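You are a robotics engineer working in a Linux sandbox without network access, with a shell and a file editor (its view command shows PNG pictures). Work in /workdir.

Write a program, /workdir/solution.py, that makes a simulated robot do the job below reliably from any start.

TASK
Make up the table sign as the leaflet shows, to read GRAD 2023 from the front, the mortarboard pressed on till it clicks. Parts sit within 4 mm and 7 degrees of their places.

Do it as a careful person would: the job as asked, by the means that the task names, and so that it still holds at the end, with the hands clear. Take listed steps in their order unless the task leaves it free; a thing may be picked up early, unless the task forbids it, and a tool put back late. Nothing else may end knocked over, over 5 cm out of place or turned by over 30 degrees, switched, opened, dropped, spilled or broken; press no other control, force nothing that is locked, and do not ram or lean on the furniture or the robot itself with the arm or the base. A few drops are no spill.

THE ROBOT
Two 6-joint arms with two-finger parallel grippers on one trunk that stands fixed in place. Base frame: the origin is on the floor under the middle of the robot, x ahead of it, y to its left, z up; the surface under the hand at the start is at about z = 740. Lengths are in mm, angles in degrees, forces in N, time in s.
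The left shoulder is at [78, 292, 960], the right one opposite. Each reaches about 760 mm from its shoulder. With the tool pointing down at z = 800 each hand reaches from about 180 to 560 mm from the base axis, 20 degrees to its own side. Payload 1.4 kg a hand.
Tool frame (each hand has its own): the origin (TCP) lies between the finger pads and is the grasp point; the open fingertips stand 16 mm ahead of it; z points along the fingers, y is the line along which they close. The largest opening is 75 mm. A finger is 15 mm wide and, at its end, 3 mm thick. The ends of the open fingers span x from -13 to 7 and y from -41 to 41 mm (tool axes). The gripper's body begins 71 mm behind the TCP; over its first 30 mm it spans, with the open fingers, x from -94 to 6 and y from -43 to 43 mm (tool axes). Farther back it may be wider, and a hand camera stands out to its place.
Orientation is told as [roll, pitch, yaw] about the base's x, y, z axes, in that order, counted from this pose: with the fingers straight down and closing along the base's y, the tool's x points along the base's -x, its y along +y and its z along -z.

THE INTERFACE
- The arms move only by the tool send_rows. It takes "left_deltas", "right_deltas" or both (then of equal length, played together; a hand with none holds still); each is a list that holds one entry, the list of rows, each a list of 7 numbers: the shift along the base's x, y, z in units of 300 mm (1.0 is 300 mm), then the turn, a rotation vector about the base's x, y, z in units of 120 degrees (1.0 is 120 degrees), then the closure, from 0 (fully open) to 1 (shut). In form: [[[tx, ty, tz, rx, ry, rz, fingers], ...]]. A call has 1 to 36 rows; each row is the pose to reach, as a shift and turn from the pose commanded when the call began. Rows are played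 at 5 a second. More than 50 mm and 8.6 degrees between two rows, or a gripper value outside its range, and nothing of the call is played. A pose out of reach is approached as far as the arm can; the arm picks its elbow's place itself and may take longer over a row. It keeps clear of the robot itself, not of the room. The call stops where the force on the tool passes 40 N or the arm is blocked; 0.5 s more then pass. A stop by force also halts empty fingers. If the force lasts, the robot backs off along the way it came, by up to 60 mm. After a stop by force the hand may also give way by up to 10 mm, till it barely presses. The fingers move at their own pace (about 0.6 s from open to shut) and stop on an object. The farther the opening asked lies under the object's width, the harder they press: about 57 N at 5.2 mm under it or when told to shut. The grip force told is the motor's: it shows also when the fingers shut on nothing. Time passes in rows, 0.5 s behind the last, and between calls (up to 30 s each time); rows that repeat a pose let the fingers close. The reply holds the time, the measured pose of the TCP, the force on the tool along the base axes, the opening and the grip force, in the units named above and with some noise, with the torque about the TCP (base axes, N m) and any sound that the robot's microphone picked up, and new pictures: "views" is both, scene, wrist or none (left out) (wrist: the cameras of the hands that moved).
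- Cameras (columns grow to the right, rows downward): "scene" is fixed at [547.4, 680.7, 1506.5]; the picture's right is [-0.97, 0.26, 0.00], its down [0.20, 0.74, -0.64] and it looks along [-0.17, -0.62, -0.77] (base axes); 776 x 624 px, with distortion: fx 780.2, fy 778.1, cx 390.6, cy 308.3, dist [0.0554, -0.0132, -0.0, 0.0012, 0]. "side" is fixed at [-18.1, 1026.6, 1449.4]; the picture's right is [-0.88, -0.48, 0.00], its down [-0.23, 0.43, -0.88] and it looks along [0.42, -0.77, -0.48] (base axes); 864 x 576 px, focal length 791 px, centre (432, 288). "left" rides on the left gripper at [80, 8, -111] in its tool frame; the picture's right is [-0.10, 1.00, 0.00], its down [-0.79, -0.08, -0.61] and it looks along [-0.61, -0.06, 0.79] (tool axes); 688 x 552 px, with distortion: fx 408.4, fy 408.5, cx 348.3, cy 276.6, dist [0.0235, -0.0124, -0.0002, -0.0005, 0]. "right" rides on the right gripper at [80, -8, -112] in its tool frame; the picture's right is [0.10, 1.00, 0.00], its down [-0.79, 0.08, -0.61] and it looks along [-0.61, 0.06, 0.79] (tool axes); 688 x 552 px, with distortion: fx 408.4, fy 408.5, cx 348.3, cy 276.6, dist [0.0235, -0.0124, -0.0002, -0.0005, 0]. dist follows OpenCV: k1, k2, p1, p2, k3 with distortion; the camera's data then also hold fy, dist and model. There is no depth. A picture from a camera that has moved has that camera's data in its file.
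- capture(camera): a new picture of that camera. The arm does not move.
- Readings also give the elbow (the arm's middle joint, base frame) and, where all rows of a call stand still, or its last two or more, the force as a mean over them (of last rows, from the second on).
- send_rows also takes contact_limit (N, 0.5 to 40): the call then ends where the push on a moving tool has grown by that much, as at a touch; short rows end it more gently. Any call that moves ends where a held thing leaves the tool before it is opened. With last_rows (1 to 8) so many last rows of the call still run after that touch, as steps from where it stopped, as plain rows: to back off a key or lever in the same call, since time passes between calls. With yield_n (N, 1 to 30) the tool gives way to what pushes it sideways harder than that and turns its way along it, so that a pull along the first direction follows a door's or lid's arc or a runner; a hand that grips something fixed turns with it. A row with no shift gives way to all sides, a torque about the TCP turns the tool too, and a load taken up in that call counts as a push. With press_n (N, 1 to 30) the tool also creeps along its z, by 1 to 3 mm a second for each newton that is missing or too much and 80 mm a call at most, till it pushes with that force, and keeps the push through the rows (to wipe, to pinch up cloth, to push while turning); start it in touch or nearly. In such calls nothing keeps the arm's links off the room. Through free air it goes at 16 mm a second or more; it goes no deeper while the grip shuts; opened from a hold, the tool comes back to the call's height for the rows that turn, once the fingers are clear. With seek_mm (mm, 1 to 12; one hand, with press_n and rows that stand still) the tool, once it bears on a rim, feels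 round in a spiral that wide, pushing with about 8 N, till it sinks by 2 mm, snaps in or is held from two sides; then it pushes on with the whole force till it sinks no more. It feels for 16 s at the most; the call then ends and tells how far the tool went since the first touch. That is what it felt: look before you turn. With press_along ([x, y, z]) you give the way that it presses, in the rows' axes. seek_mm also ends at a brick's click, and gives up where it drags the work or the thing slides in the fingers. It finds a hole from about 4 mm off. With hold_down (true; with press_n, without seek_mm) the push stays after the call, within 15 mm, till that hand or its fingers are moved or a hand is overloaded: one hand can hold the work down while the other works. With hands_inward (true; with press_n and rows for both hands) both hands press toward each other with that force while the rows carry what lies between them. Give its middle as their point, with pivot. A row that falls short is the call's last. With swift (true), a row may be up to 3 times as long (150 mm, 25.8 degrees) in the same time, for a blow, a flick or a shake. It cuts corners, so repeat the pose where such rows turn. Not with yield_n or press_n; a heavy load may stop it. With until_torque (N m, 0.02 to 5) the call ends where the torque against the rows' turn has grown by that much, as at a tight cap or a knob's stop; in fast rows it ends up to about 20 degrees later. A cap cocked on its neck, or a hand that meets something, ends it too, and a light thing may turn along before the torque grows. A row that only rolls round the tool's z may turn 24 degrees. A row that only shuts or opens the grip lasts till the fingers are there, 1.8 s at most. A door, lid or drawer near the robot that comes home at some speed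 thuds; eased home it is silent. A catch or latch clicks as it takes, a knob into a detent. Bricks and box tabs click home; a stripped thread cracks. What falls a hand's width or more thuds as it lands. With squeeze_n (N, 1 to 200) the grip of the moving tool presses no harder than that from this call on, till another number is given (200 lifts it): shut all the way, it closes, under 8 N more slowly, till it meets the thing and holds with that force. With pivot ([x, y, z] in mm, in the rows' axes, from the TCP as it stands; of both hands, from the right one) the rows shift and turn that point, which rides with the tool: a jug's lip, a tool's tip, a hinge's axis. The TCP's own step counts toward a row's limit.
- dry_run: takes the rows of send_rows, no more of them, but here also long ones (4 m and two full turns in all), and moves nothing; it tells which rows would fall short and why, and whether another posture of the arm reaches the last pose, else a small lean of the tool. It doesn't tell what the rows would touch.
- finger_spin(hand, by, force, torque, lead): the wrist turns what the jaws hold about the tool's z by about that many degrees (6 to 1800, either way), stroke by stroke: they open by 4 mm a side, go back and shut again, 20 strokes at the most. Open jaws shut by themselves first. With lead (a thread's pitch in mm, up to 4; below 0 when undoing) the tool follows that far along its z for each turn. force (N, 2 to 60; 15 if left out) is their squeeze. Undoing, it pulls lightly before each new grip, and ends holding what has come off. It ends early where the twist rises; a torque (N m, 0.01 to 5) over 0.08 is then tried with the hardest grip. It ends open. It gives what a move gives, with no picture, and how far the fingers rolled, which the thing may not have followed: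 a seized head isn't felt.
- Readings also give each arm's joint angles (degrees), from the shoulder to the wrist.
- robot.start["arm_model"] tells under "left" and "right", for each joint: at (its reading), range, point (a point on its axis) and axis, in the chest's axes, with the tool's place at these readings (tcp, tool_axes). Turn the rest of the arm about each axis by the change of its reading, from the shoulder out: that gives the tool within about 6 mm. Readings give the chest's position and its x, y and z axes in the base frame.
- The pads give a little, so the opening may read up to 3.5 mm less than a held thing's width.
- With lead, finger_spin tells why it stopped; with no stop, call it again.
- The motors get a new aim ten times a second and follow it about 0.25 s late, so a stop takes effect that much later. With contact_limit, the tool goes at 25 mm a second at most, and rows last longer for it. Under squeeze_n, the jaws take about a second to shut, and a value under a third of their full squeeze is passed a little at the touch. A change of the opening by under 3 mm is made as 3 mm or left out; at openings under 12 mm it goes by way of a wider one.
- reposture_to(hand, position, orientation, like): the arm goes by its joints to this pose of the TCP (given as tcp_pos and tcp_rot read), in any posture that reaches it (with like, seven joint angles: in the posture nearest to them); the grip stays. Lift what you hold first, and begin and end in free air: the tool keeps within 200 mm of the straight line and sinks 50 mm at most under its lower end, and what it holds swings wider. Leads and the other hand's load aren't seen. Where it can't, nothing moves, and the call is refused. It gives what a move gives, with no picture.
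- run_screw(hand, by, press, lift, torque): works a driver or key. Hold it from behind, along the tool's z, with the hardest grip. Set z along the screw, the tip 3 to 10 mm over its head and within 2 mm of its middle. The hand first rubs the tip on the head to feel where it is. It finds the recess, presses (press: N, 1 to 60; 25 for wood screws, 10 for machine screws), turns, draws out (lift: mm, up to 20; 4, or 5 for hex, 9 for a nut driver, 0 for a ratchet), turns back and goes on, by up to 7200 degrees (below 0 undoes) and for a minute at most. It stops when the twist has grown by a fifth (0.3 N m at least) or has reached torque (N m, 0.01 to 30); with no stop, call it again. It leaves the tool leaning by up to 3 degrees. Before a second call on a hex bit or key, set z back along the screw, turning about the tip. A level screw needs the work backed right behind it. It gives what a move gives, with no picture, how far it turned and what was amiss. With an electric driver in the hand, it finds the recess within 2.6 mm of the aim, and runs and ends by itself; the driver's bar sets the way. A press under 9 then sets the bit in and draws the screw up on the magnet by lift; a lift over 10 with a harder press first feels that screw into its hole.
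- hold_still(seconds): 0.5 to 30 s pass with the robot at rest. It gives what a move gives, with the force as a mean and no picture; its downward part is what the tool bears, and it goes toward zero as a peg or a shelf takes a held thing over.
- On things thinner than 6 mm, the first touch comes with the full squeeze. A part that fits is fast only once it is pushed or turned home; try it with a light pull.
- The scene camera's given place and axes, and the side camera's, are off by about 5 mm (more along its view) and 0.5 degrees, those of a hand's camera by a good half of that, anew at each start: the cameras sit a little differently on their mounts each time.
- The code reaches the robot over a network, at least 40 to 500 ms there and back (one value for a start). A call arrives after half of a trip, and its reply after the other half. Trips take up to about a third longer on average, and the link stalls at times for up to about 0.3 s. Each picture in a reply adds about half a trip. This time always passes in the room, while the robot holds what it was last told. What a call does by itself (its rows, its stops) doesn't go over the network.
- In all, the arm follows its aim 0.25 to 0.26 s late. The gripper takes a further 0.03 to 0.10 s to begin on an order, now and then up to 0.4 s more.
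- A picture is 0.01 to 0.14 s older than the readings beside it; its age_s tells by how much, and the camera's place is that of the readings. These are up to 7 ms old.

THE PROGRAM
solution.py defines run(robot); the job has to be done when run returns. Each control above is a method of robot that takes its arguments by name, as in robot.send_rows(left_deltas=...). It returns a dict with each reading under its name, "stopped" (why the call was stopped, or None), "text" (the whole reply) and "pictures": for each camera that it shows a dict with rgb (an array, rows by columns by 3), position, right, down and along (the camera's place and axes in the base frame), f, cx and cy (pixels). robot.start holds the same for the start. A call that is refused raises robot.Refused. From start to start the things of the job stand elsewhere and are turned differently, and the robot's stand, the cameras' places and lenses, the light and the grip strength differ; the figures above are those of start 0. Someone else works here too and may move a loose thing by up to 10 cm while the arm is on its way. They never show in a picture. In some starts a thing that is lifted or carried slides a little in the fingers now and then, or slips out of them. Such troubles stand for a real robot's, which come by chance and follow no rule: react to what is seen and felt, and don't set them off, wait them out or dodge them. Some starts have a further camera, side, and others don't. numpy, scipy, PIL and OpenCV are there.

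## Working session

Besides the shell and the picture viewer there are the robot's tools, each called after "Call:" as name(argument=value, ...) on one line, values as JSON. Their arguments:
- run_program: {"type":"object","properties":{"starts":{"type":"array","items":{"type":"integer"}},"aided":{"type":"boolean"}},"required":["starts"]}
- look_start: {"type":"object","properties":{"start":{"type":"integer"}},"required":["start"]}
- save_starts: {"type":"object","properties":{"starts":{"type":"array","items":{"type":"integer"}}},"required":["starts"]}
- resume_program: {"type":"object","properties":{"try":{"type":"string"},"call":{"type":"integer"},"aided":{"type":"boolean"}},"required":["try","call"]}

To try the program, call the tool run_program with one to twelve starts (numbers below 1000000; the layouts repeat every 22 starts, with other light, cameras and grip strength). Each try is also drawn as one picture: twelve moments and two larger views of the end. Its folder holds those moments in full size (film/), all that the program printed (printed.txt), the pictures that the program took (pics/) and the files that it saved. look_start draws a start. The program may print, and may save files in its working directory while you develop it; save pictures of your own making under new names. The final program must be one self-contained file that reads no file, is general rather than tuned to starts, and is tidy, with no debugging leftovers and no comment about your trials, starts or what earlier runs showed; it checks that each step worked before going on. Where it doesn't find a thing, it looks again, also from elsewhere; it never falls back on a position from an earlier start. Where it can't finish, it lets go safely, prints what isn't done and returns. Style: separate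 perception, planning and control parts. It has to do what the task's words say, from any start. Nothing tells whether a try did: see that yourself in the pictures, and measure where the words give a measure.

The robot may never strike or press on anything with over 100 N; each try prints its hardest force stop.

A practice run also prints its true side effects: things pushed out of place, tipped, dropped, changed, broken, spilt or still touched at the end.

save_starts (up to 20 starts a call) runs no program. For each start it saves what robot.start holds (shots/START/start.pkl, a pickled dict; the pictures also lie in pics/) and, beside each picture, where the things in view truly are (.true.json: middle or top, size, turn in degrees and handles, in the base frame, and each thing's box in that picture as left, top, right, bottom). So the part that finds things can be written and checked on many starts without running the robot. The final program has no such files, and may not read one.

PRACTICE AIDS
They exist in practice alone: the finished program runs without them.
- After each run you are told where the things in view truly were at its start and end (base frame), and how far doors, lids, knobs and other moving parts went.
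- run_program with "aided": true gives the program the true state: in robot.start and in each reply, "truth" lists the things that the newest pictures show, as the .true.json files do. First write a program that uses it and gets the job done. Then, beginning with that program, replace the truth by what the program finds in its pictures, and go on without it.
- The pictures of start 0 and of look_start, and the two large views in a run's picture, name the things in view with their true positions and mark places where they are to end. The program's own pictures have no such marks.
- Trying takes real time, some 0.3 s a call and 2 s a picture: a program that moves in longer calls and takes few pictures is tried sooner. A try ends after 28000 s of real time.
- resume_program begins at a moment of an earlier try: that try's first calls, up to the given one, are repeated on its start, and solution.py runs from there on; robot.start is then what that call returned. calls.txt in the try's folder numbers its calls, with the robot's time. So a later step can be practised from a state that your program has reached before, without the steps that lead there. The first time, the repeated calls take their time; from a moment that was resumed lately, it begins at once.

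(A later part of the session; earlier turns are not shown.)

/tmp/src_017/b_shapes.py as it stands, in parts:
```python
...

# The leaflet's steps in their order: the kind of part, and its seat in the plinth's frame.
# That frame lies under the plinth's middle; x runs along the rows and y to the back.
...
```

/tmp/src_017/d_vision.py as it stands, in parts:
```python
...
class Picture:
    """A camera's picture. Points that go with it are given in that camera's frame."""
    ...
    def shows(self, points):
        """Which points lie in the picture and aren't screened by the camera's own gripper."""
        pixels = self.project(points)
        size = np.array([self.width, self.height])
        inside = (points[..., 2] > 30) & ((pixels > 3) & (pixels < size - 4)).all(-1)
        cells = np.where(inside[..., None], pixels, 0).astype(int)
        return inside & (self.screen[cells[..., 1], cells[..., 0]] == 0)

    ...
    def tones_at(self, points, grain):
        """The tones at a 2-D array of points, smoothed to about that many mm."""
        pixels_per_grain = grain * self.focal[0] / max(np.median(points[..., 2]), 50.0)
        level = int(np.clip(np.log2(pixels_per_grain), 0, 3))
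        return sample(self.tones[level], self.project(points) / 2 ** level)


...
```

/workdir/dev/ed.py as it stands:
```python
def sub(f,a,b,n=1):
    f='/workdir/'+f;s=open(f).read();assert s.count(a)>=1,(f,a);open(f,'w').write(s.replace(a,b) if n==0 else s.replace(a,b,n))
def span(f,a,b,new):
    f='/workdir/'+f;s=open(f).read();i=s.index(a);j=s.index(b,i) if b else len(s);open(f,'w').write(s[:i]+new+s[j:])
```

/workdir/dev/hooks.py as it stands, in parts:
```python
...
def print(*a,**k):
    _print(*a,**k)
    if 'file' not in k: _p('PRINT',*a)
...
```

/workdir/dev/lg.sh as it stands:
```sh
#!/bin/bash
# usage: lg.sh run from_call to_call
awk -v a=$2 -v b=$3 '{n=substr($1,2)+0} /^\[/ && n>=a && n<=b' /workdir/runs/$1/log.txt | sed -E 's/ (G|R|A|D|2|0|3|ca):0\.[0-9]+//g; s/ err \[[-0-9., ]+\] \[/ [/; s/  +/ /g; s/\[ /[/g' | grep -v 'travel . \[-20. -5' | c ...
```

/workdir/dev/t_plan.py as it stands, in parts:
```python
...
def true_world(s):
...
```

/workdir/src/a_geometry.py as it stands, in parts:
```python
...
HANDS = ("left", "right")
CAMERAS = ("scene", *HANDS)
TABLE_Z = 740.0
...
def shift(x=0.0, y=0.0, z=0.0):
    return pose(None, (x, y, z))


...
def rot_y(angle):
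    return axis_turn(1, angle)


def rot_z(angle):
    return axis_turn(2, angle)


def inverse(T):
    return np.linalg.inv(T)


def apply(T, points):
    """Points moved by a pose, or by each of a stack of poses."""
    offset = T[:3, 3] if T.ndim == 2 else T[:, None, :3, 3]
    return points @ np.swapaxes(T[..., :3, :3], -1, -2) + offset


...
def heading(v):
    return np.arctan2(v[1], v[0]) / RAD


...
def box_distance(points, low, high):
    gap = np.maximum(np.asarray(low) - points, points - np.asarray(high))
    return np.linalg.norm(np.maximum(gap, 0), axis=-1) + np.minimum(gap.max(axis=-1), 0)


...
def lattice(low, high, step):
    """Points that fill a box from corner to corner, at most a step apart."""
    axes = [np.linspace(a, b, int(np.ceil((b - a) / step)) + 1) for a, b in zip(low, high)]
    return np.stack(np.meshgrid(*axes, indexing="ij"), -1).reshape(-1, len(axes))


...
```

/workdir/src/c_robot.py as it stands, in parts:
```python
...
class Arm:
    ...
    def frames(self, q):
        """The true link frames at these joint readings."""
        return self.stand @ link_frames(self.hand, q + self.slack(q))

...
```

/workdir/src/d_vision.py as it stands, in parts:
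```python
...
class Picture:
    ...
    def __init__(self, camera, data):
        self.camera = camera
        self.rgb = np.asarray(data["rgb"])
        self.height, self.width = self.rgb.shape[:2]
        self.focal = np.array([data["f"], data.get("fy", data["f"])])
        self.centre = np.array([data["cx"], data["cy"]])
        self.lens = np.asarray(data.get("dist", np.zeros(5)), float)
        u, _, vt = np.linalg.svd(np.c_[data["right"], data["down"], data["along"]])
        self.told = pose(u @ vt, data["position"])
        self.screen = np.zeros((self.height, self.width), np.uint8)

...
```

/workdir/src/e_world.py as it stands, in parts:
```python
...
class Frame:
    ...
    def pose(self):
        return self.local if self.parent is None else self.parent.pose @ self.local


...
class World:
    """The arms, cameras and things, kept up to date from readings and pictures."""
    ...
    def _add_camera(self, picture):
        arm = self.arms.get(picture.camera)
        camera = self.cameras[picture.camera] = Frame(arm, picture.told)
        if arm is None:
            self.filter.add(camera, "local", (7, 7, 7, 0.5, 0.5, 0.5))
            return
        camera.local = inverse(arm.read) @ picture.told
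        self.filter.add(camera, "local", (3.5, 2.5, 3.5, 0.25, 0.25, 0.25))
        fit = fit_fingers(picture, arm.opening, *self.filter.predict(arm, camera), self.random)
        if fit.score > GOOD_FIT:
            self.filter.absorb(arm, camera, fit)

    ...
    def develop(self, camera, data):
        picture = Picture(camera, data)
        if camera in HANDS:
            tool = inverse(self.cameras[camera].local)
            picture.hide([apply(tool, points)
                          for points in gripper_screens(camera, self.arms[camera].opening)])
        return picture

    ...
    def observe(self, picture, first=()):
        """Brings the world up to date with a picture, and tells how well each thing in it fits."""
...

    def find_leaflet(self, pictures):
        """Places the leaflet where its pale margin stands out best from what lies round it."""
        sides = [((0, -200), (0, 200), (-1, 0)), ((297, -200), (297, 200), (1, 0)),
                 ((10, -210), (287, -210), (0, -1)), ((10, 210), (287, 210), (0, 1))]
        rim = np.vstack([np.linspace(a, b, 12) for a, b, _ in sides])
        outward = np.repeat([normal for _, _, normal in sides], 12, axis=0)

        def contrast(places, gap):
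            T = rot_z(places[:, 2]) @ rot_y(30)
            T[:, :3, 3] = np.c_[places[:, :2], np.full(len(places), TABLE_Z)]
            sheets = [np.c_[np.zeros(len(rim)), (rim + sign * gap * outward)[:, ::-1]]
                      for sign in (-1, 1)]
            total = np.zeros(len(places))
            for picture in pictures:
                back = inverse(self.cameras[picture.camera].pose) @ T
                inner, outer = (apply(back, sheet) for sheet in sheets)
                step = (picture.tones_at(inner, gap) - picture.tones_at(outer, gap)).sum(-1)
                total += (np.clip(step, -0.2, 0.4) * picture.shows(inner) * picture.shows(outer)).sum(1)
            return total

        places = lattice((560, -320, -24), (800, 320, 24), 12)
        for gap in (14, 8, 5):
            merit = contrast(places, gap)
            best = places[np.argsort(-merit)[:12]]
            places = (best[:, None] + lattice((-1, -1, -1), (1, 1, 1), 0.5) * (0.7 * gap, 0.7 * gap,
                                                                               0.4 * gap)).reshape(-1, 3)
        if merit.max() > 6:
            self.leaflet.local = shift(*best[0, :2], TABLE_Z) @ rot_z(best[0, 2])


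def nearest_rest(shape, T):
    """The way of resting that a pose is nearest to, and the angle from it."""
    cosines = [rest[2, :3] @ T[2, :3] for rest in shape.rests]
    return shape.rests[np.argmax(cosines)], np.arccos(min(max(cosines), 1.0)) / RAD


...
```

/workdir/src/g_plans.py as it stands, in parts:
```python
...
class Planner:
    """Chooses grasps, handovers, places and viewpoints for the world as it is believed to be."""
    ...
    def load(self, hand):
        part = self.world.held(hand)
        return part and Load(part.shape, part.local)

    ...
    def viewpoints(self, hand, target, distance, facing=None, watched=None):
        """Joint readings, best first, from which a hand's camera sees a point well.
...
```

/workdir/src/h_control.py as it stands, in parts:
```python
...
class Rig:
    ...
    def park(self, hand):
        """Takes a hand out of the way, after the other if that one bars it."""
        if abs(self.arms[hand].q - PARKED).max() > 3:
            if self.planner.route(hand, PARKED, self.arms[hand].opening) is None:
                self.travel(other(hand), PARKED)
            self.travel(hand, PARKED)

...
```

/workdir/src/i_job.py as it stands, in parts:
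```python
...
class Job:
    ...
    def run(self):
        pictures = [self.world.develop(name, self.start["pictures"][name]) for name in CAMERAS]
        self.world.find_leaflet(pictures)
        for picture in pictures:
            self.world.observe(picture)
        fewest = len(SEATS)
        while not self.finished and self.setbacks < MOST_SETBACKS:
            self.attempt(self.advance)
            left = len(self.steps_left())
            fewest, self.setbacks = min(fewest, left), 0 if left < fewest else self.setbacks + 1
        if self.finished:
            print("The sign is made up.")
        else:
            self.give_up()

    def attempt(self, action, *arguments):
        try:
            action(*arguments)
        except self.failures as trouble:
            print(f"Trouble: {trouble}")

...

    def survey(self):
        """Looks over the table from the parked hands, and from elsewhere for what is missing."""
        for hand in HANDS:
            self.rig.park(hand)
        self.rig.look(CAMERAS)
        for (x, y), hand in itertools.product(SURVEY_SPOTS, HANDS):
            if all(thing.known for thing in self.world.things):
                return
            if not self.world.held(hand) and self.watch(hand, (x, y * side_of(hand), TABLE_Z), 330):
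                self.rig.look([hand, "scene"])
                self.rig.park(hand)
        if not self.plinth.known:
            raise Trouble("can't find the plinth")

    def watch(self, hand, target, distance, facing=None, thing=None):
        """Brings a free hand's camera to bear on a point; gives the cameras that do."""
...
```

View /tmp/m.jpg

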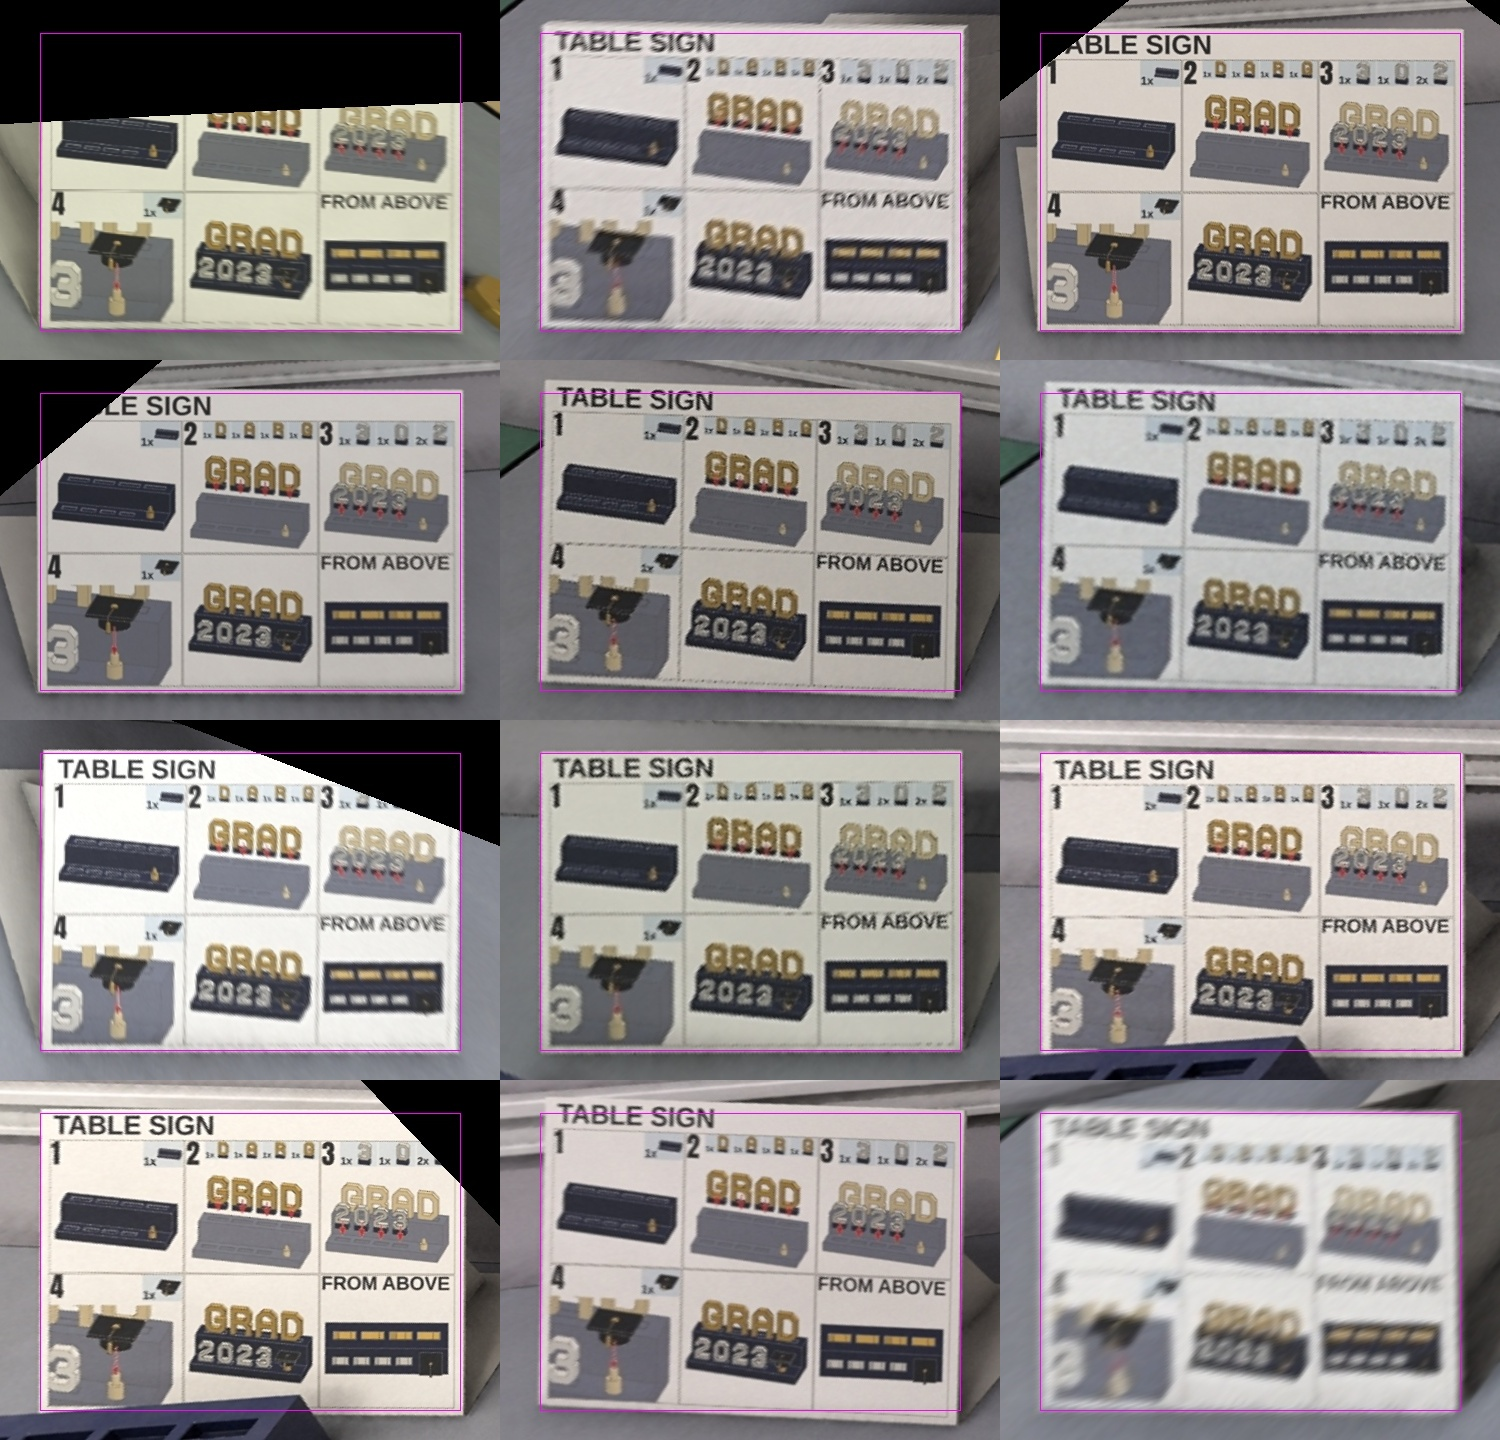

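```bash
cd /workdir; cat > /tmp/e2.py <<'E'
exec(open('/workdir/dev/ed.py').read())
sub('src/b_shapes.py','''# The leaflet's steps in their order''','''# The drawings and titles on the leaflet: their corners on the sheet, and how dark they are.
PRINT = [((75, 167), (195, 215), 1.3), ((-52, 150), (52, 233), 0.55), ((-195, 150), (-77, 215), 0.5),
         ((78, 8), (202, 102), 0.6), ((-53, 76), (47, 106), 0.6), ((-58, 30), (60, 76), 1.1),
         ((-195, 38), (-76, 88), 1.1), ((40, 275), (198, 295), 0.5), ((-198, 120), (-72, 135), 0.4)]

# The leaflet's steps in their order''')
span('src/e_world.py','    def find_leaflet','\n\ndef nearest_rest','''    def find_leaflet(self, pictures):
        """Places the leaflet where the pictures look most like its print.

        Each picture comes with the pose that its camera had.
        """
        def likeness(places, grain):
            sheet = lattice((-204, 6), (204, 291), 1.6 * grain)
            ink = sum(dark * np.clip(box_distance(sheet, low, high) / grain - 0.5, -1, 0)
                      for low, high, dark in PRINT)
            T = rot_z(places[:, 2]) @ rot_y(30)
            T[:, :3, 3] = np.c_[places[:, :2], np.full(len(places), TABLE_Z)]
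            total = np.zeros(len(places))
            for picture, eye in pictures:
                points = apply(inverse(eye) @ T, np.c_[np.zeros(len(sheet)), sheet])
                shown = picture.shows(points)
                count = shown.sum(1, keepdims=True) + 1e-6
                a, b = (shown * (tone - (shown * tone).sum(1, keepdims=True) / count)
                        for tone in (ink, picture.tones_at(points, grain / 2)[..., 0]))
                alike = (a * b).sum(1) / np.sqrt((a * a).sum(1) * (b * b).sum(1) + 10)
                total += np.sqrt(shown.mean(1)) * alike * abs(alike)
            return total

        places = lattice((560, -320, -24), (800, 320, 24), 16)
        for grain in (16, 10, 7):
            merit = likeness(places, grain)
            best = places[np.argsort(-merit)[:8]]
            around = lattice((-1, -1, -1), (1, 1, 1), 0.5) * (0.6, 0.6, 0.45) * grain
            places = (best[:, None] + around).reshape(-1, 3)
        self.leaflet_merit = merit.max()
        if merit.max() > 0.2:
            self.leaflet.local = shift(*best[0, :2], TABLE_Z) @ rot_z(best[0, 2])
''')
E
python3 /tmp/e2.py
cat > dev/t_leaf.py <<'E'
exec(open('/workdir/dev/lib.py').read())
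for s in map(int,sys.argv[1:]):
    st=pickle.load(open(f'shots/{s}/start.pkl','rb'));t0=time.time()
    w=World(st);pics=[(w.develop(c,st['pictures'][c]),w.cameras[c].pose) for c in CAMERAS]
    w.find_leaflet(pics);L=w.leaflet
    print(s,s%22,L.known and (*L.pose[:2,3].round().astype(int).tolist(),round(heading(L.pose[:,0]))),f'{w.leaflet_merit:.2f}',f'{time.time()-t0:.1f}',flush=True)
E
(python3 dev/t_leaf.py $(seq 0 39) 62 64 100 101 102 103 104 105 106 107 > /tmp/a.txt &  python3 dev/t_leaf.py $(seq 108 157) > /tmp/b.txt; wait); cat /tmp/a.txt /tmp/b.txt | sort -k2 -n | awk '{if($2!=p)printf "\n%s:",$2; p=$2; $2="";$NF=""; printf "%s|",$0}'; tail -1 /tmp/a.txt
```

```text
0  (675, -46, -1) 0.66 |110  (693, -57, 3) 0.82 |132  (688, -56, 1) 0.77 |154  (688, -50, -1) 0.82 |22  (688, -38, 0) 0.77 |
1:1  (712, -159, 1) 0.70 |111  (717, -158, 1) 0.73 |133  (720, -154, 1) 0.68 |155  (779, -141, -3) 0.40 |23  (715, -162, 1) 0.90 |
2:112  (694, 120, -8) 0.64 |134  (686, 150, -8) 0.71 |156  (685, 154, -8) 0.75 |2  (686, 152, -8) 0.65 |24  (699, 139, -8) 0.75 |
3:113  (743, -169, 1) 0.78 |135  (744, -203, 1) 0.73 |157  (736, -139, 1) 0.29 |25  (729, -171, 2) 0.63 |3  (729, -191, 2) 0.82 |
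4:114  (704, -158, -8) 0.45 |136  (694, -176, -8) 0.59 |26  (697, -173, -8) 0.73 |4  (693, -160, -8) 0.71 |
5:115  (650, -25, -1) 0.77 |137  (650, -25, -1) 0.68 |27  (640, -19, -2) 0.56 |5  (659, 1, -1) 0.68 |
6:116  (704, -130, -4) 0.60 |138  (704, -152, -4) 0.70 |28  (705, -135, -4) 0.78 |6  (717, -120, -4) 0.65 |
7:117  (675, -131, -7) 0.75 |139  (685, -146, -4) 0.63 |29  (683, -139, -7) 0.72 |7  (659, -161, -7) 0.79 |
8:118  (675, -91, 14) 0.27 |140  (760, -80, 2) 0.73 |30  (757, -69, 2) 0.63 |8  (750, -79, 2) 0.63 |
9:119  (745, 61, -4) 0.58 |141  (752, 46, -4) 0.78 |31  (749, 54, -4) 0.78 |9  (749, 51, -4) 0.65 |
10:10  (688, -123, 7) 0.24 |120  (747, -165, -3) 0.73 |142  (757, -135, -3) 0.69 |32  (742, -133, -3) 0.74 |
11:11  (715, -70, 3) 0.77 |121  (725, -76, 3) 0.82 |143  (744, -97, 4) 0.74 |33  (720, -64, 2) 0.70 |
12:100  (702, -24, -10) 0.64 |12  (714, -38, -10) 0.65 |122  (709, -37, -10) 0.69 |144  (715, -45, -9) 0.63 |34  (713, -25, -10) 0.67 |
13:101  (742, -31, 9) 0.70 |123  (723, -38, 10) 0.54 |13  (736, -10, 10) 0.84 |145  (750, 6, 9) 0.76 |35  (735, -9, 9) 0.53 |
14:102  (654, -171, -1) 0.73 |124  (661, -230, -3) 0.74 |14  (654, -189, -1) 0.86 |146  (656, -189, -1) 0.80 |36  (659, -192, -1) 0.96 |
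15:103  (718, -2, -8) 0.68 |125  (720, 14, -8) 0.66 |147  (737, 2, -8) 0.71 |15  (741, 2, -8) 0.77 |37  (731, -5, -8) 0.73 |
16:104  (675, -163, 9) 0.65 |126  (685, -149, 9) 0.72 |148  (686, -151, 9) 0.72 |16  (700, -157, 9) 0.47 |38  (691, -165, 9) 0.61 |
17:105  (736, -46, -4) 0.75 |127  (736, -65, -7) 0.65 |149  (730, -44, -4) 0.77 |17  (727, -27, -4) 0.73 |39  (720, -40, -4) 0.69 |
18:106  (760, -29, -8) 0.23 |128  (614, -108, 25) 0.20 |150  (691, -69, -1) 0.79 |18  (683, -76, -1) 0.66 |62  (694, -81, 0) 0.57 |
19:107  (734, -11, -3) 0.65 |129  (729, -26, -3) 0.72 |151  (728, -20, -3) 0.75 |19  (559, -53, 33) 0.29 |
20:108  (714, -98, -14) 0.62 |130  (609, -86, -28) 0.32 |152  (712, -81, -15) 0.74 |20  (731, -71, -15) 0.68 |64  (706, -110, -15) 0.71 |
21:109  (738, -40, 4) 0.76 |131  (744, -30, 4) 0.73 |153  (597, -128, 28) 0.36 |21  (754, -34, 4) 0.65 |107 19 (734, -11, -3) 0.65 1.0
```

```bash
cd /workdir; cat > /tmp/e3.py <<'E'
exec(open('/workdir/dev/ed.py').read())
sub('src/e_world.py','''        """Places the leaflet where the pictures look most like its print.

        Each picture comes with the pose that its camera had.
        """
''','''        """Places the leaflet where the pictures look most like its print, if they do clearly."""
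''')
sub('src/e_world.py','''            for picture, eye in pictures:
                points = apply(inverse(eye) @ T,''','''            for picture in pictures:
                points = apply(inverse(picture.eye) @ T,''')
sub('src/e_world.py','''        self.leaflet_merit = merit.max()
        if merit.max() > 0.2:''','''        if merit.max() > 0.5:''')
sub('src/e_world.py','''        picture = Picture(camera, data)
        if camera in HANDS:
''','''        picture = Picture(camera, data)
        picture.eye = self.cameras[camera].pose
        if camera in HANDS:
''')
sub('src/d_vision.py','self.told = pose(','self.eye = pose(')
sub('src/e_world.py','picture.told','picture.eye',0)
sub('src/i_job.py','''            self.world.observe(picture)
        fewest''','''            self.world.observe(picture)
        for hand in HANDS:
            self.attempt(self.seek_leaflet, hand, pictures)
        fewest''')
sub('src/i_job.py','''    def survey(self):
''','''    def seek_leaflet(self, hand, pictures):
        """Adds a look at the back of the table to the pictures, if they don't show the leaflet."""
        if not self.world.leaflet.known and self.watch(hand, (700, 0, TABLE_Z + 110), 400, X):
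            pictures.append(self.rig.picture(hand))
            self.world.find_leaflet(pictures)
            self.rig.park(hand)

    def survey(self):
''')
E
python3 /tmp/e3.py; grep -n "told" src/*.py dev/hooks.py dev/lib.py
cat > /tmp/t.py <<'E'
exec(open('/workdir/dev/t_plan.py').read().split("if __name__")[0])
for s in (10,19,118,130):
    w=true_world(s);pl=Planner(w);print(w.leaflet.known)
    for h in HANDS:
        for q in itertools.islice(pl.viewpoints(h,np.array((700,0,TABLE_Z+110.)),400,X),2):
            T=w.arms[h].frames(q)[-1];print(h,q.round(),T[:3,3].round(),(T@w.cameras[h].local)[:3,3].round(),T[:3,2])
E
python3 /tmp/t.py; (python3 dev/t_find.py 62 64 $(seq 100 127) > /tmp/a.txt &  python3 dev/t_find.py $(seq 128 157) > /tmp/b.txt; wait); cat /tmp/a.txt /tmp/b.txt
```

```text
src/c_robot.py:154:        told = np.delete(reply[self.hand + "_joint angles"], 2)
src/c_robot.py:156:        q = exact if np.all(abs(exact - told) < 1) else told
src/h_control.py:99:        """Rows count from the last aim, which isn't told after a stop: this sets it anew."""
False
left [ 37.   8.  99.  34. 100. -47.] [ 442.   88. 1005.] [ 376.  195. 1070.] [ 0.59 -0.23 -0.77]
left [18. 25. 84. 32. 78. 48.] [519.  81. 976.] [ 390.   89. 1035.] [ 0.52 -0.38 -0.77]
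right [ 29.  25.  74.  43.  95. -19.] [506. -83. 997.] [ 412. -164. 1046.] [ 0.56  0.21 -0.8 ]
right [ 26.   8.  90.  38.  90. -29.] [ 469. -123. 1044.] [ 383. -216. 1082.] [ 0.61  0.3  -0.73]
False
left [31. 14. 87. 28. 88. 35.] [ 471.   15. 1043.] [ 338.   56. 1061.] [ 0.64 -0.43 -0.64]
left [19. 24. 84. 32. 79. 48.] [516.  76. 976.] [ 388.   88. 1033.] [ 0.52 -0.38 -0.77]
right [ 26.  10.  87.  39.  90. -29.] [ 476. -119. 1047.] [ 384. -217. 1082.] [ 0.61  0.3  -0.73]
right [ 29.  27.  70.  45.  95. -19.] [513. -81. 999.] [ 413. -165. 1047.] [ 0.56  0.21 -0.8 ]
False
left [19. 23. 87. 31. 79. 48.] [508.  80. 977.] [ 389.   89. 1034.] [ 0.52 -0.38 -0.77]
left [31. 12. 90. 27. 88. 35.] [ 465.   21. 1042.] [ 339.   57. 1063.] [ 0.64 -0.43 -0.64]
right [ 29.  27.  72.  44.  95. -19.] [511. -82. 996.] [ 413. -166. 1045.] [ 0.56  0.21 -0.8 ]
right [ 26.   9.  89.  38.  90. -29.] [ 474. -121. 1044.] [ 383. -219. 1080.] [ 0.61  0.3  -0.73]
False
left [31. 13. 88. 28. 88. 35.] [ 467.   17. 1044.] [ 337.   53. 1061.] [ 0.64 -0.43 -0.64]
left [19. 23. 85. 32. 79. 48.] [511.  78. 978.] [ 388.   85. 1034.] [ 0.52 -0.38 -0.77]
right [ 26.  10.  87.  39.  90. -29.] [ 476. -119. 1047.] [ 384. -218. 1083.] [ 0.61  0.3  -0.73]
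right [ 38.   7.  94.  40.  98. -29.] [ 420.  -78. 1018.] [ 340. -180. 1070.] [ 0.56  0.26 -0.79]
62 3s True s0 l0 r3(0.67) worst 6   capdz 0.3 2
64 2s True s0 l7(0.78) r5(0.86) worst 5   capdz 0.1 3
100 3s True s0 l5(0.77) r7(0.78) worst 5   capdz -0.0 2
101 2s True s0 l0 r6(0.69) worst 3  A:-  capdz -0.0 2
102 2s True s0 l6(0.81) r4(0.79) worst 8   capdz 0.3 2
103 3s True s0 l5(0.83) r6(0.76) worst 1   capdz 4.1 2
104 3s True s0 l4(0.84) r6(0.77) worst 5   capdz 4.4 2
105 3s True s0 l7(0.82) r3(0.92) worst 6   capdz 0.3 1
106 3s False s0 l6(0.82) r4(0.70) worst 5   capdz 0.1 2
107 2s True s0 l4(0.91) r7(0.80) worst 7   capdz 0.3 2
108 2s True s0 l7(0.78) r5(0.88) worst 6   capdz 0.1 2
109 3s True s0 l6(0.89) r3(0.75) worst 11  2:-  capdz -0.2 2
110 5s True s0 l6(0.71) r3(0.87) worst 3  A:-  capdz 0.1 3
111 3s True s0 l6 r3 worst 4  plinth:-  capdz -0.1 2
112 4s True s0 l4(0.81) r4(0.77) worst 4  D:-  capdz 0.1 3
113 2s True s0 l5(0.79) r4(0.65) worst 4   capdz 0.7 1
114 3s False s0 l6(0.68) r2 worst 5   capdz 0.7 2
115 3s True s0 l5(0.77) r6(0.80) worst 6   capdz 0.1 2
116 4s True s0 l3(0.81) r8(0.78) worst 7   capdz 0.2 3
117 3s True s0 l3 r2 worst 4  plinth:- A:-  capdz 0.9 1
118 3s False s0 l3(0.92) r4(0.75) worst 2   capdz 0.3 2
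119 3s True s0 l2(0.78) r6(0.80) worst 8   capdz -0.0 2
120 2s True s0 l0 r4(0.87) worst 3   capdz -0.0 1
121 2s True s0 l5(0.80) r3(0.77) worst 2   capdz 1.2 1
122 2s True s0 l6(0.78) r4(0.79) worst 2   capdz -0.1 2
123 3s True s0 l0 r5(0.69) worst 6  R:-  capdz 0.2 2
124 3s True s0 l6(0.76) r3(0.83) worst 4   capdz 0.3 2
125 3s True s0 l4 r2 worst 5  plinth:- 2:-  capdz 0.8 1
126 3s True s0 l2(0.74) r7(0.82) worst 6   capdz 3.6 2
127 3s True s0 l6(0.80) r3 worst 6   capdz 2.5 1
128 4s False s0 l5(0.84) r3(0.75) worst 3   capdz 0.1 2
129 3s True s0 l1 r2(0.88) worst 13  G:13/0!!! R:- D:8/14!!!  capdz 0.1 1
130 2s False s0 l7(0.76) r5(0.86) worst 8   capdz -0.2 2
131 3s True s0 l6(0.85) r3(0.67) worst 7   capdz 0.1 2
132 4s True s0 l5(0.78) r4(0.88) worst 4  A:-  capdz -0.0 2
133 4s True s0 l3 r4(0.94) worst 8   capdz -0.0 2
134 4s True s0 l4(0.73) r2(0.81) worst 4   capdz 0.1 1
135 2s True s0 l0 r6(0.71) worst 5   capdz 0.1 2
136 2s True s0 l1 r2 worst 6   capdz 0.1 2
137 2s True s0 l6(0.68) r4(0.93) worst 7   capdz 0.2 2
138 3s True s0 l5(0.79) r8(0.75) worst 4   capdz -0.1 3
139 2s True s0 l2 r8(0.71) worst 7   capdz 0.3 2
140 3s True s0 l5(0.80) r7(0.70) worst 5   capdz -0.3 3
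141 4s True s0 l3 r5 worst 11  plinth:-  capdz -0.2 2
142 3s True s0 l0 r5(0.85) worst 9   capdz 0.7 1
143 3s True s0 l5(0.73) r3(0.73) worst 9  A:-  capdz 0.2 1
144 2s True s0 l6(0.75) r3(0.80) worst 6   capdz -0.0 1
145 4s True s0 l0 r5(0.72) worst 8   capdz 0.3 2
146 3s True s0 l5(0.70) r6(0.66) worst 6   capdz -0.3 2
147 6s True s0 l7(0.76) r3(0.75) worst 4  A:-  capdz 0.1 2
148 3s True s0 l2 r4 worst 7  plinth:-  capdz 0.2 2
149 4s True s0 l8(0.78) r0 worst 4   capdz 1.1 2
150 3s True s0 l0 r3 worst 2  plinth:-  capdz 0.1 1
151 3s True s0 l3(0.82) r7(0.82) worst 2   capdz 0.4 2
152 3s True s0 l7(0.74) r6(0.80) worst 8   capdz -0.1 3
153 2s False s0 l7(0.84) r3(0.78) worst 9   capdz -0.2 2
154 3s True s0 l7(0.72) r3(0.88) worst 3  A:-  capdz 0.2 3
155 2s False s0 l5(0.66) r4(0.94) worst 2   capdz 0.2 2
156 3s True s0 l3 r4 worst 5  plinth:-  capdz 0.1 3
157 4s False s0 l5(0.74) r3(0.74) worst 5   capdz 0.1 2
```

```bash
cd /workdir; dev/lg.sh 017_start55 298 316; echo; dev/lg.sh 017_start55 345 372;  echo; dev/lg.sh 017_start59 214 243
```

```text
[298 591] pic 130 scene pl:0.87 0.1s
[299 591] pic 131 left 0*:0.82 0[425. 266.8 748. ]@-107 0.0s
[299 591] confirm 0 True
[300 595] glide l 34.6 err [-0.6 -0.7 -1.6 0.1 0.3 0.5] F [0.3 -0.6 1.1] w 58.2
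[301 595] pic 132 left 0*:0.79 0[425. 266.8 748. ]@-107 0.0s
[302 597] glide l 18.9 err [0.1 -0.6 -1.1 0.1 0.1 0.2] F [0.3 0.5 1.7] w 58.2
[303 599] grip l 36.0 34.9 True moved [-0. -0.1 -0.1 -0. -0. -0.2]
[304 602] glide l 55.0 err [-1.9 -0.3 -4.2 -0. 0.6 0.1] F [-0.3 0. -1.6] w 34.6
[305 602] pic 133 left 0*:0.92 0held[-3.4 0.3 6.3 0. 35.6 0.7] 0.1s
[305 602] HAND_OVER 0 y[0, 0, 47]z[-0.0, -0.0, -1.0]c+0o30 m37
[306 608] travel l [14. 34. 99. -8. 32. -93.] [559.5 54.2 935.1]
[307 608] pic 134 left 0*:0.93 pl:0.97 0held[-2.3 0.2 5.2 -0.1 35.7 0.7] 0.1s
[308 614] travel r [9. 46. 104. -61. 25. 35.] [536.7 -59.4 928.2]
[309 614] pic 135 right | MISS 0held[-2.3 0.2 5.2 -0.1 35.7 0.7] 0.1s
[310 614] pic 136 left pl:0.97 | MISS 0held[-2.3 0.2 5.3 -0.1 35.7 0.7] 0.1s
[310 614] PRINT Trouble: the 0 isn't where it should be
[310 614] HAND_OVER 0 y[0, 0, 47]z[-0.0, -0.0, -1.0]c+0o30 m37
[312 623] travel l [14. 34. 99. -8. 32. -93.] [556.6 51.7 935.7]
[313 623] pic 137 left 0*:0.98 pl:0.97 0held[-1.5 0.1 4. 0. 35.7 0.9] 0.1s
[314 630] travel r [9. 44. 106. -61. 26. 34.] [534.9 -60.7 931.6]
[315 630] pic 138 right | MISS 0held[-1.5 0.1 4. 0. 35.7 0.9] 0.1s
[316 630] pic 139 left pl:0.99 | MISS 0held[-1.5 0.1 4. 0. 35.7 0.9] 0.1s
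[316 630] PRINT Trouble: the 0 isn't where it should be
[316 630] HAND_OVER 0 y[0, 0, 47]z[-0.0, -0.0, -1.0]c+0o30 m37

[345 694] glide l 2.3 err [-2.5 0.8 -2.2 0.3 0.4 -0. ] F [1.1 -0.7 -0.8] w 57.6
[346 695] glide l 3.4 err [2.7 -2.4 3.2 -0.2 -0.4 -0. ] F [0.1 1. -0.3] w 57.6
[347 697] glide l 4.8 err [0.3 -0.7 -1.1 0. -0.2 0.1] F [3.7 -1.7 -1.8] w 57.6
[348 699] grip l 36.0 34.9 True moved [-0.2 0.1 -0.3 0. 0. 0. ]
[349 701] glide l 55.0 err [-0. -0.8 -1.9 0.1 0.3 -0.1] F [0.2 0.4 -2.4] w 34.9
[350 701] pic 151 left 0*:0.79 pl:0.95 0held[1.7 0. -2.4 2.5 35.2 0.4] 0.2s
[350 701] HAND_OVER 0 y[0, 0, 47]z[-0.0, -0.0, -1.0]c+0o30 m37
[351 706] travel l [14. 34. 99. -8. 32. -93.] [557.2 49.7 940.9]
[352 706] pic 152 left 0*:0.95 pl:0.97 0held[1.5 0. -2.4 2.6 35.2 1.4] 0.1s
[353 713] travel r [10. 45. 107. -67. 28. 39.] [533.4 -54.6 931.1]
[354 713] pic 153 right | MISS 0held[1.5 0. -2.4 2.6 35.2 1.4] 0.1s
[355 713] pic 154 left pl:0.98 | MISS 0held[1.5 0. -2.4 2.6 35.2 1.4] 0.1s
[355 713] PRINT Trouble: the 0 isn't where it should be
[355 713] HAND_OVER 0 y[-4, 0, 48]z[-0.5, -0.0, -0.87]c-1o30 m36
[357 724] travel l [23. 50. 92. -48. 41. -4.] [556. -47.3 911.3]
[358 724] pic 155 left | MISS 0held[1.5 0. -2.4 2.6 35.2 1.4] 0.1s
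[359 729] travel r [1. 42. 74. 27. 33. 23.] [556.2 -143.1 952.6]
[360 729] pic 156 right | MISS 0held[1.5 0. -2.4 2.6 35.2 1.4] 0.1s
[361 729] pic 157 left | MISS 0held[1.5 0. -2.4 2.6 35.2 1.4] 0.1s
[361 729] PRINT Trouble: the 0 isn't where it should be
[361 729] HAND_OVER 0 y[-4, 0, 48]z[-0.5, -0.0, -0.87]c-1o30 m36
[363 736] travel l [23. 50. 92. -48. 41. -4.] [555. -48.2 911. ]
[364 736] pic 158 left 0*:0.69 0held[1. -0. -1.5 3.1 37.6 2.4] 0.0s
[365 742] travel r [0. 41. 79. 21. 31. 26.] [552.1 -145.3 949.7]
[366 742] pic 159 right | MISS 0held[1. -0. -1.5 3.1 37.6 2.4] 0.1s
[367 742] pic 160 left 0*:0.84 0held[0.3 -0. -0.4 2.7 37.4 2.1] 0.1s
[368 745] glide r 22.5 err [0.3 -1. -0.6 0.2 -0.1 -0.2] F [-3.1 -1.3 0.4] w 30.1
[369 745] pic 161 right | MISS 0held[0.3 -0. -0.4 2.7 37.4 2.1] 0.0s
[370 747] glide r 28.8 err [6.2 -9.1 6.8 0.3 -0.9 -1. ] F [-4.5 -3.9 0.9] w 30.1
[371 749] glide r 13.0 err [5.8 -9.1 3.2 0.1 -0.8 -0.9] F [-0.3 -2.9 3.3] w 30.1
[371 749] PRINT Trouble: the right hand is held up
[371 749] LAY_DOWN 0 5

[214 370] travel l [11. 29. 119. -11. 110. 17.] [521.3 259.3 815.3]
[215 370] pic 92 scene pl:0.80 0.2s
[216 370] pic 93 left D*:0.66 D[561.5 268. 748.1]@-75 0.1s
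[216 370] confirm D True
[217 373] glide l 36.6 err [-0.4 -0.3 -0.1 -0.1 0. 0.1] F [0.2 -0.1 1.2] w 74.0
[218 373] pic 94 left D*:0.74 D[561.5 268. 748.1]@-75 0.1s
[219 375] glide l 19.4 err [-0.5 -0.7 -1.3 0.1 0.3 -0.3] F [-1.2 1. 1.7] w 74.0
[220 377] grip l 52.0 51.2 True moved [1.1 -0.4 -0.6 -0.1 -0.1 -0. ]
[221 379] glide l 55.0 err [-2.3 -0.3 -4.5 0.1 0.9 -0.3] F [0.4 -0.5 -1.8] w 51.2
[222 379] pic 95 left D*:0.95 Dheld[-2.8 -0.1 2.6 -0.2 8.6 -0.2] 0.1s
[222 379] HAND_OVER D y[-6, 0, 71]z[-0.64, -0.0, -0.77]c+1o30 m34
[223 383] travel l [-5. 39. 103. 8. 35. -36.] [521.8 221.8 829.8]
[224 383] pic 96 left D*:0.94 pl:0.77 Dheld[-3.3 0.1 3.2 -0.2 8.6 -0. ] 0.2s
[225 389] travel r [29. 62. 79. -22. 36. -103.] [565.6 104.3 845. ]
[226 389] pic 97 right | MISS Dheld[-3.3 0.1 3.2 -0.2 8.6 -0. ] 0.1s
[227 389] pic 98 left D*:0.90 pl:0.76 Dheld[-3.4 0.2 3.5 -0.1 8.6 0.1] 0.2s
[228 391] glide r 23.8 err [1.5 -0.2 -1.1 0.3 -0.2 0. ] F [-3.4 -1.9 2.4] w 30.4
[229 391] pic 99 right | MISS Dheld[-3.4 0.2 3.5 -0.1 8.6 0.1] 0.1s
[230 393] glide r 28.2 err [9.3 -8.3 1.9 -0.2 -0.2 -1.9] F [-0.4 -2.1 1.7] w 30.4
[231 395] glide r 12.6 err [9.6 -7.7 1.7 -0.2 -0.5 -1.8] F [-1.4 -2.5 1.2] w 30.4
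[231 395] PRINT Trouble: the right hand is held up
[231 395] HAND_OVER D y[-6, 0, 71]z[-0.64, -0.0, -0.77]c+1o30 m39
[233 402] travel l [-5. 39. 103. 8. 35. -36.] [517.7 222.8 826.9]
[234 402] pic 100 left D*:0.91 pl:0.58 Dheld[-3.6 0.2 3.7 -0.1 8.6 0.1] 0.2s
[235 409] travel r [29. 62. 79. -23. 36. -103.] [564.5 104.1 841.8]
[236 409] pic 101 right | MISS Dheld[-3.6 0.2 3.7 -0.1 8.6 0.1] 0.1s
[237 409] pic 102 left D*:0.87 pl:0.66 ('LOST', ['2', '3']) Dheld[-3.7 0.3 3.8 0.1 8.6 0.2] 0.6s
[238 411] glide r 24.6 err [-0.7 -0.2 -0.6 -0. -0.3 0. ] F [-2.4 -2.3 2.2] w 30.4
[239 411] pic 103 right | MISS Dheld[-3.7 0.3 3.8 0.1 8.6 0.2] 0.1s
[240 413] glide r 27.9 err [7.1 -8.3 -0.7 0.1 0.1 -0.4] F [-4.8 -6.7 2. ] w 30.4
[241 414] glide r 11.0 err [7.3 -8. -0.8 -0.3 0.2 -1.2] F [3.4 -1. -1.6] w 30.4
[242 416] glide r 10.9 err [6.8 -7.8 -1.1 -0.3 -0. -1.1] F [-3.6 -6. 1.3] w 30.4
[242 416] PRINT Trouble: the right hand is held up
[242 416] HAND_OVER D y[-6, 0, 71]z[-0.64, -0.0, -0.77]c+1o30 m36
```

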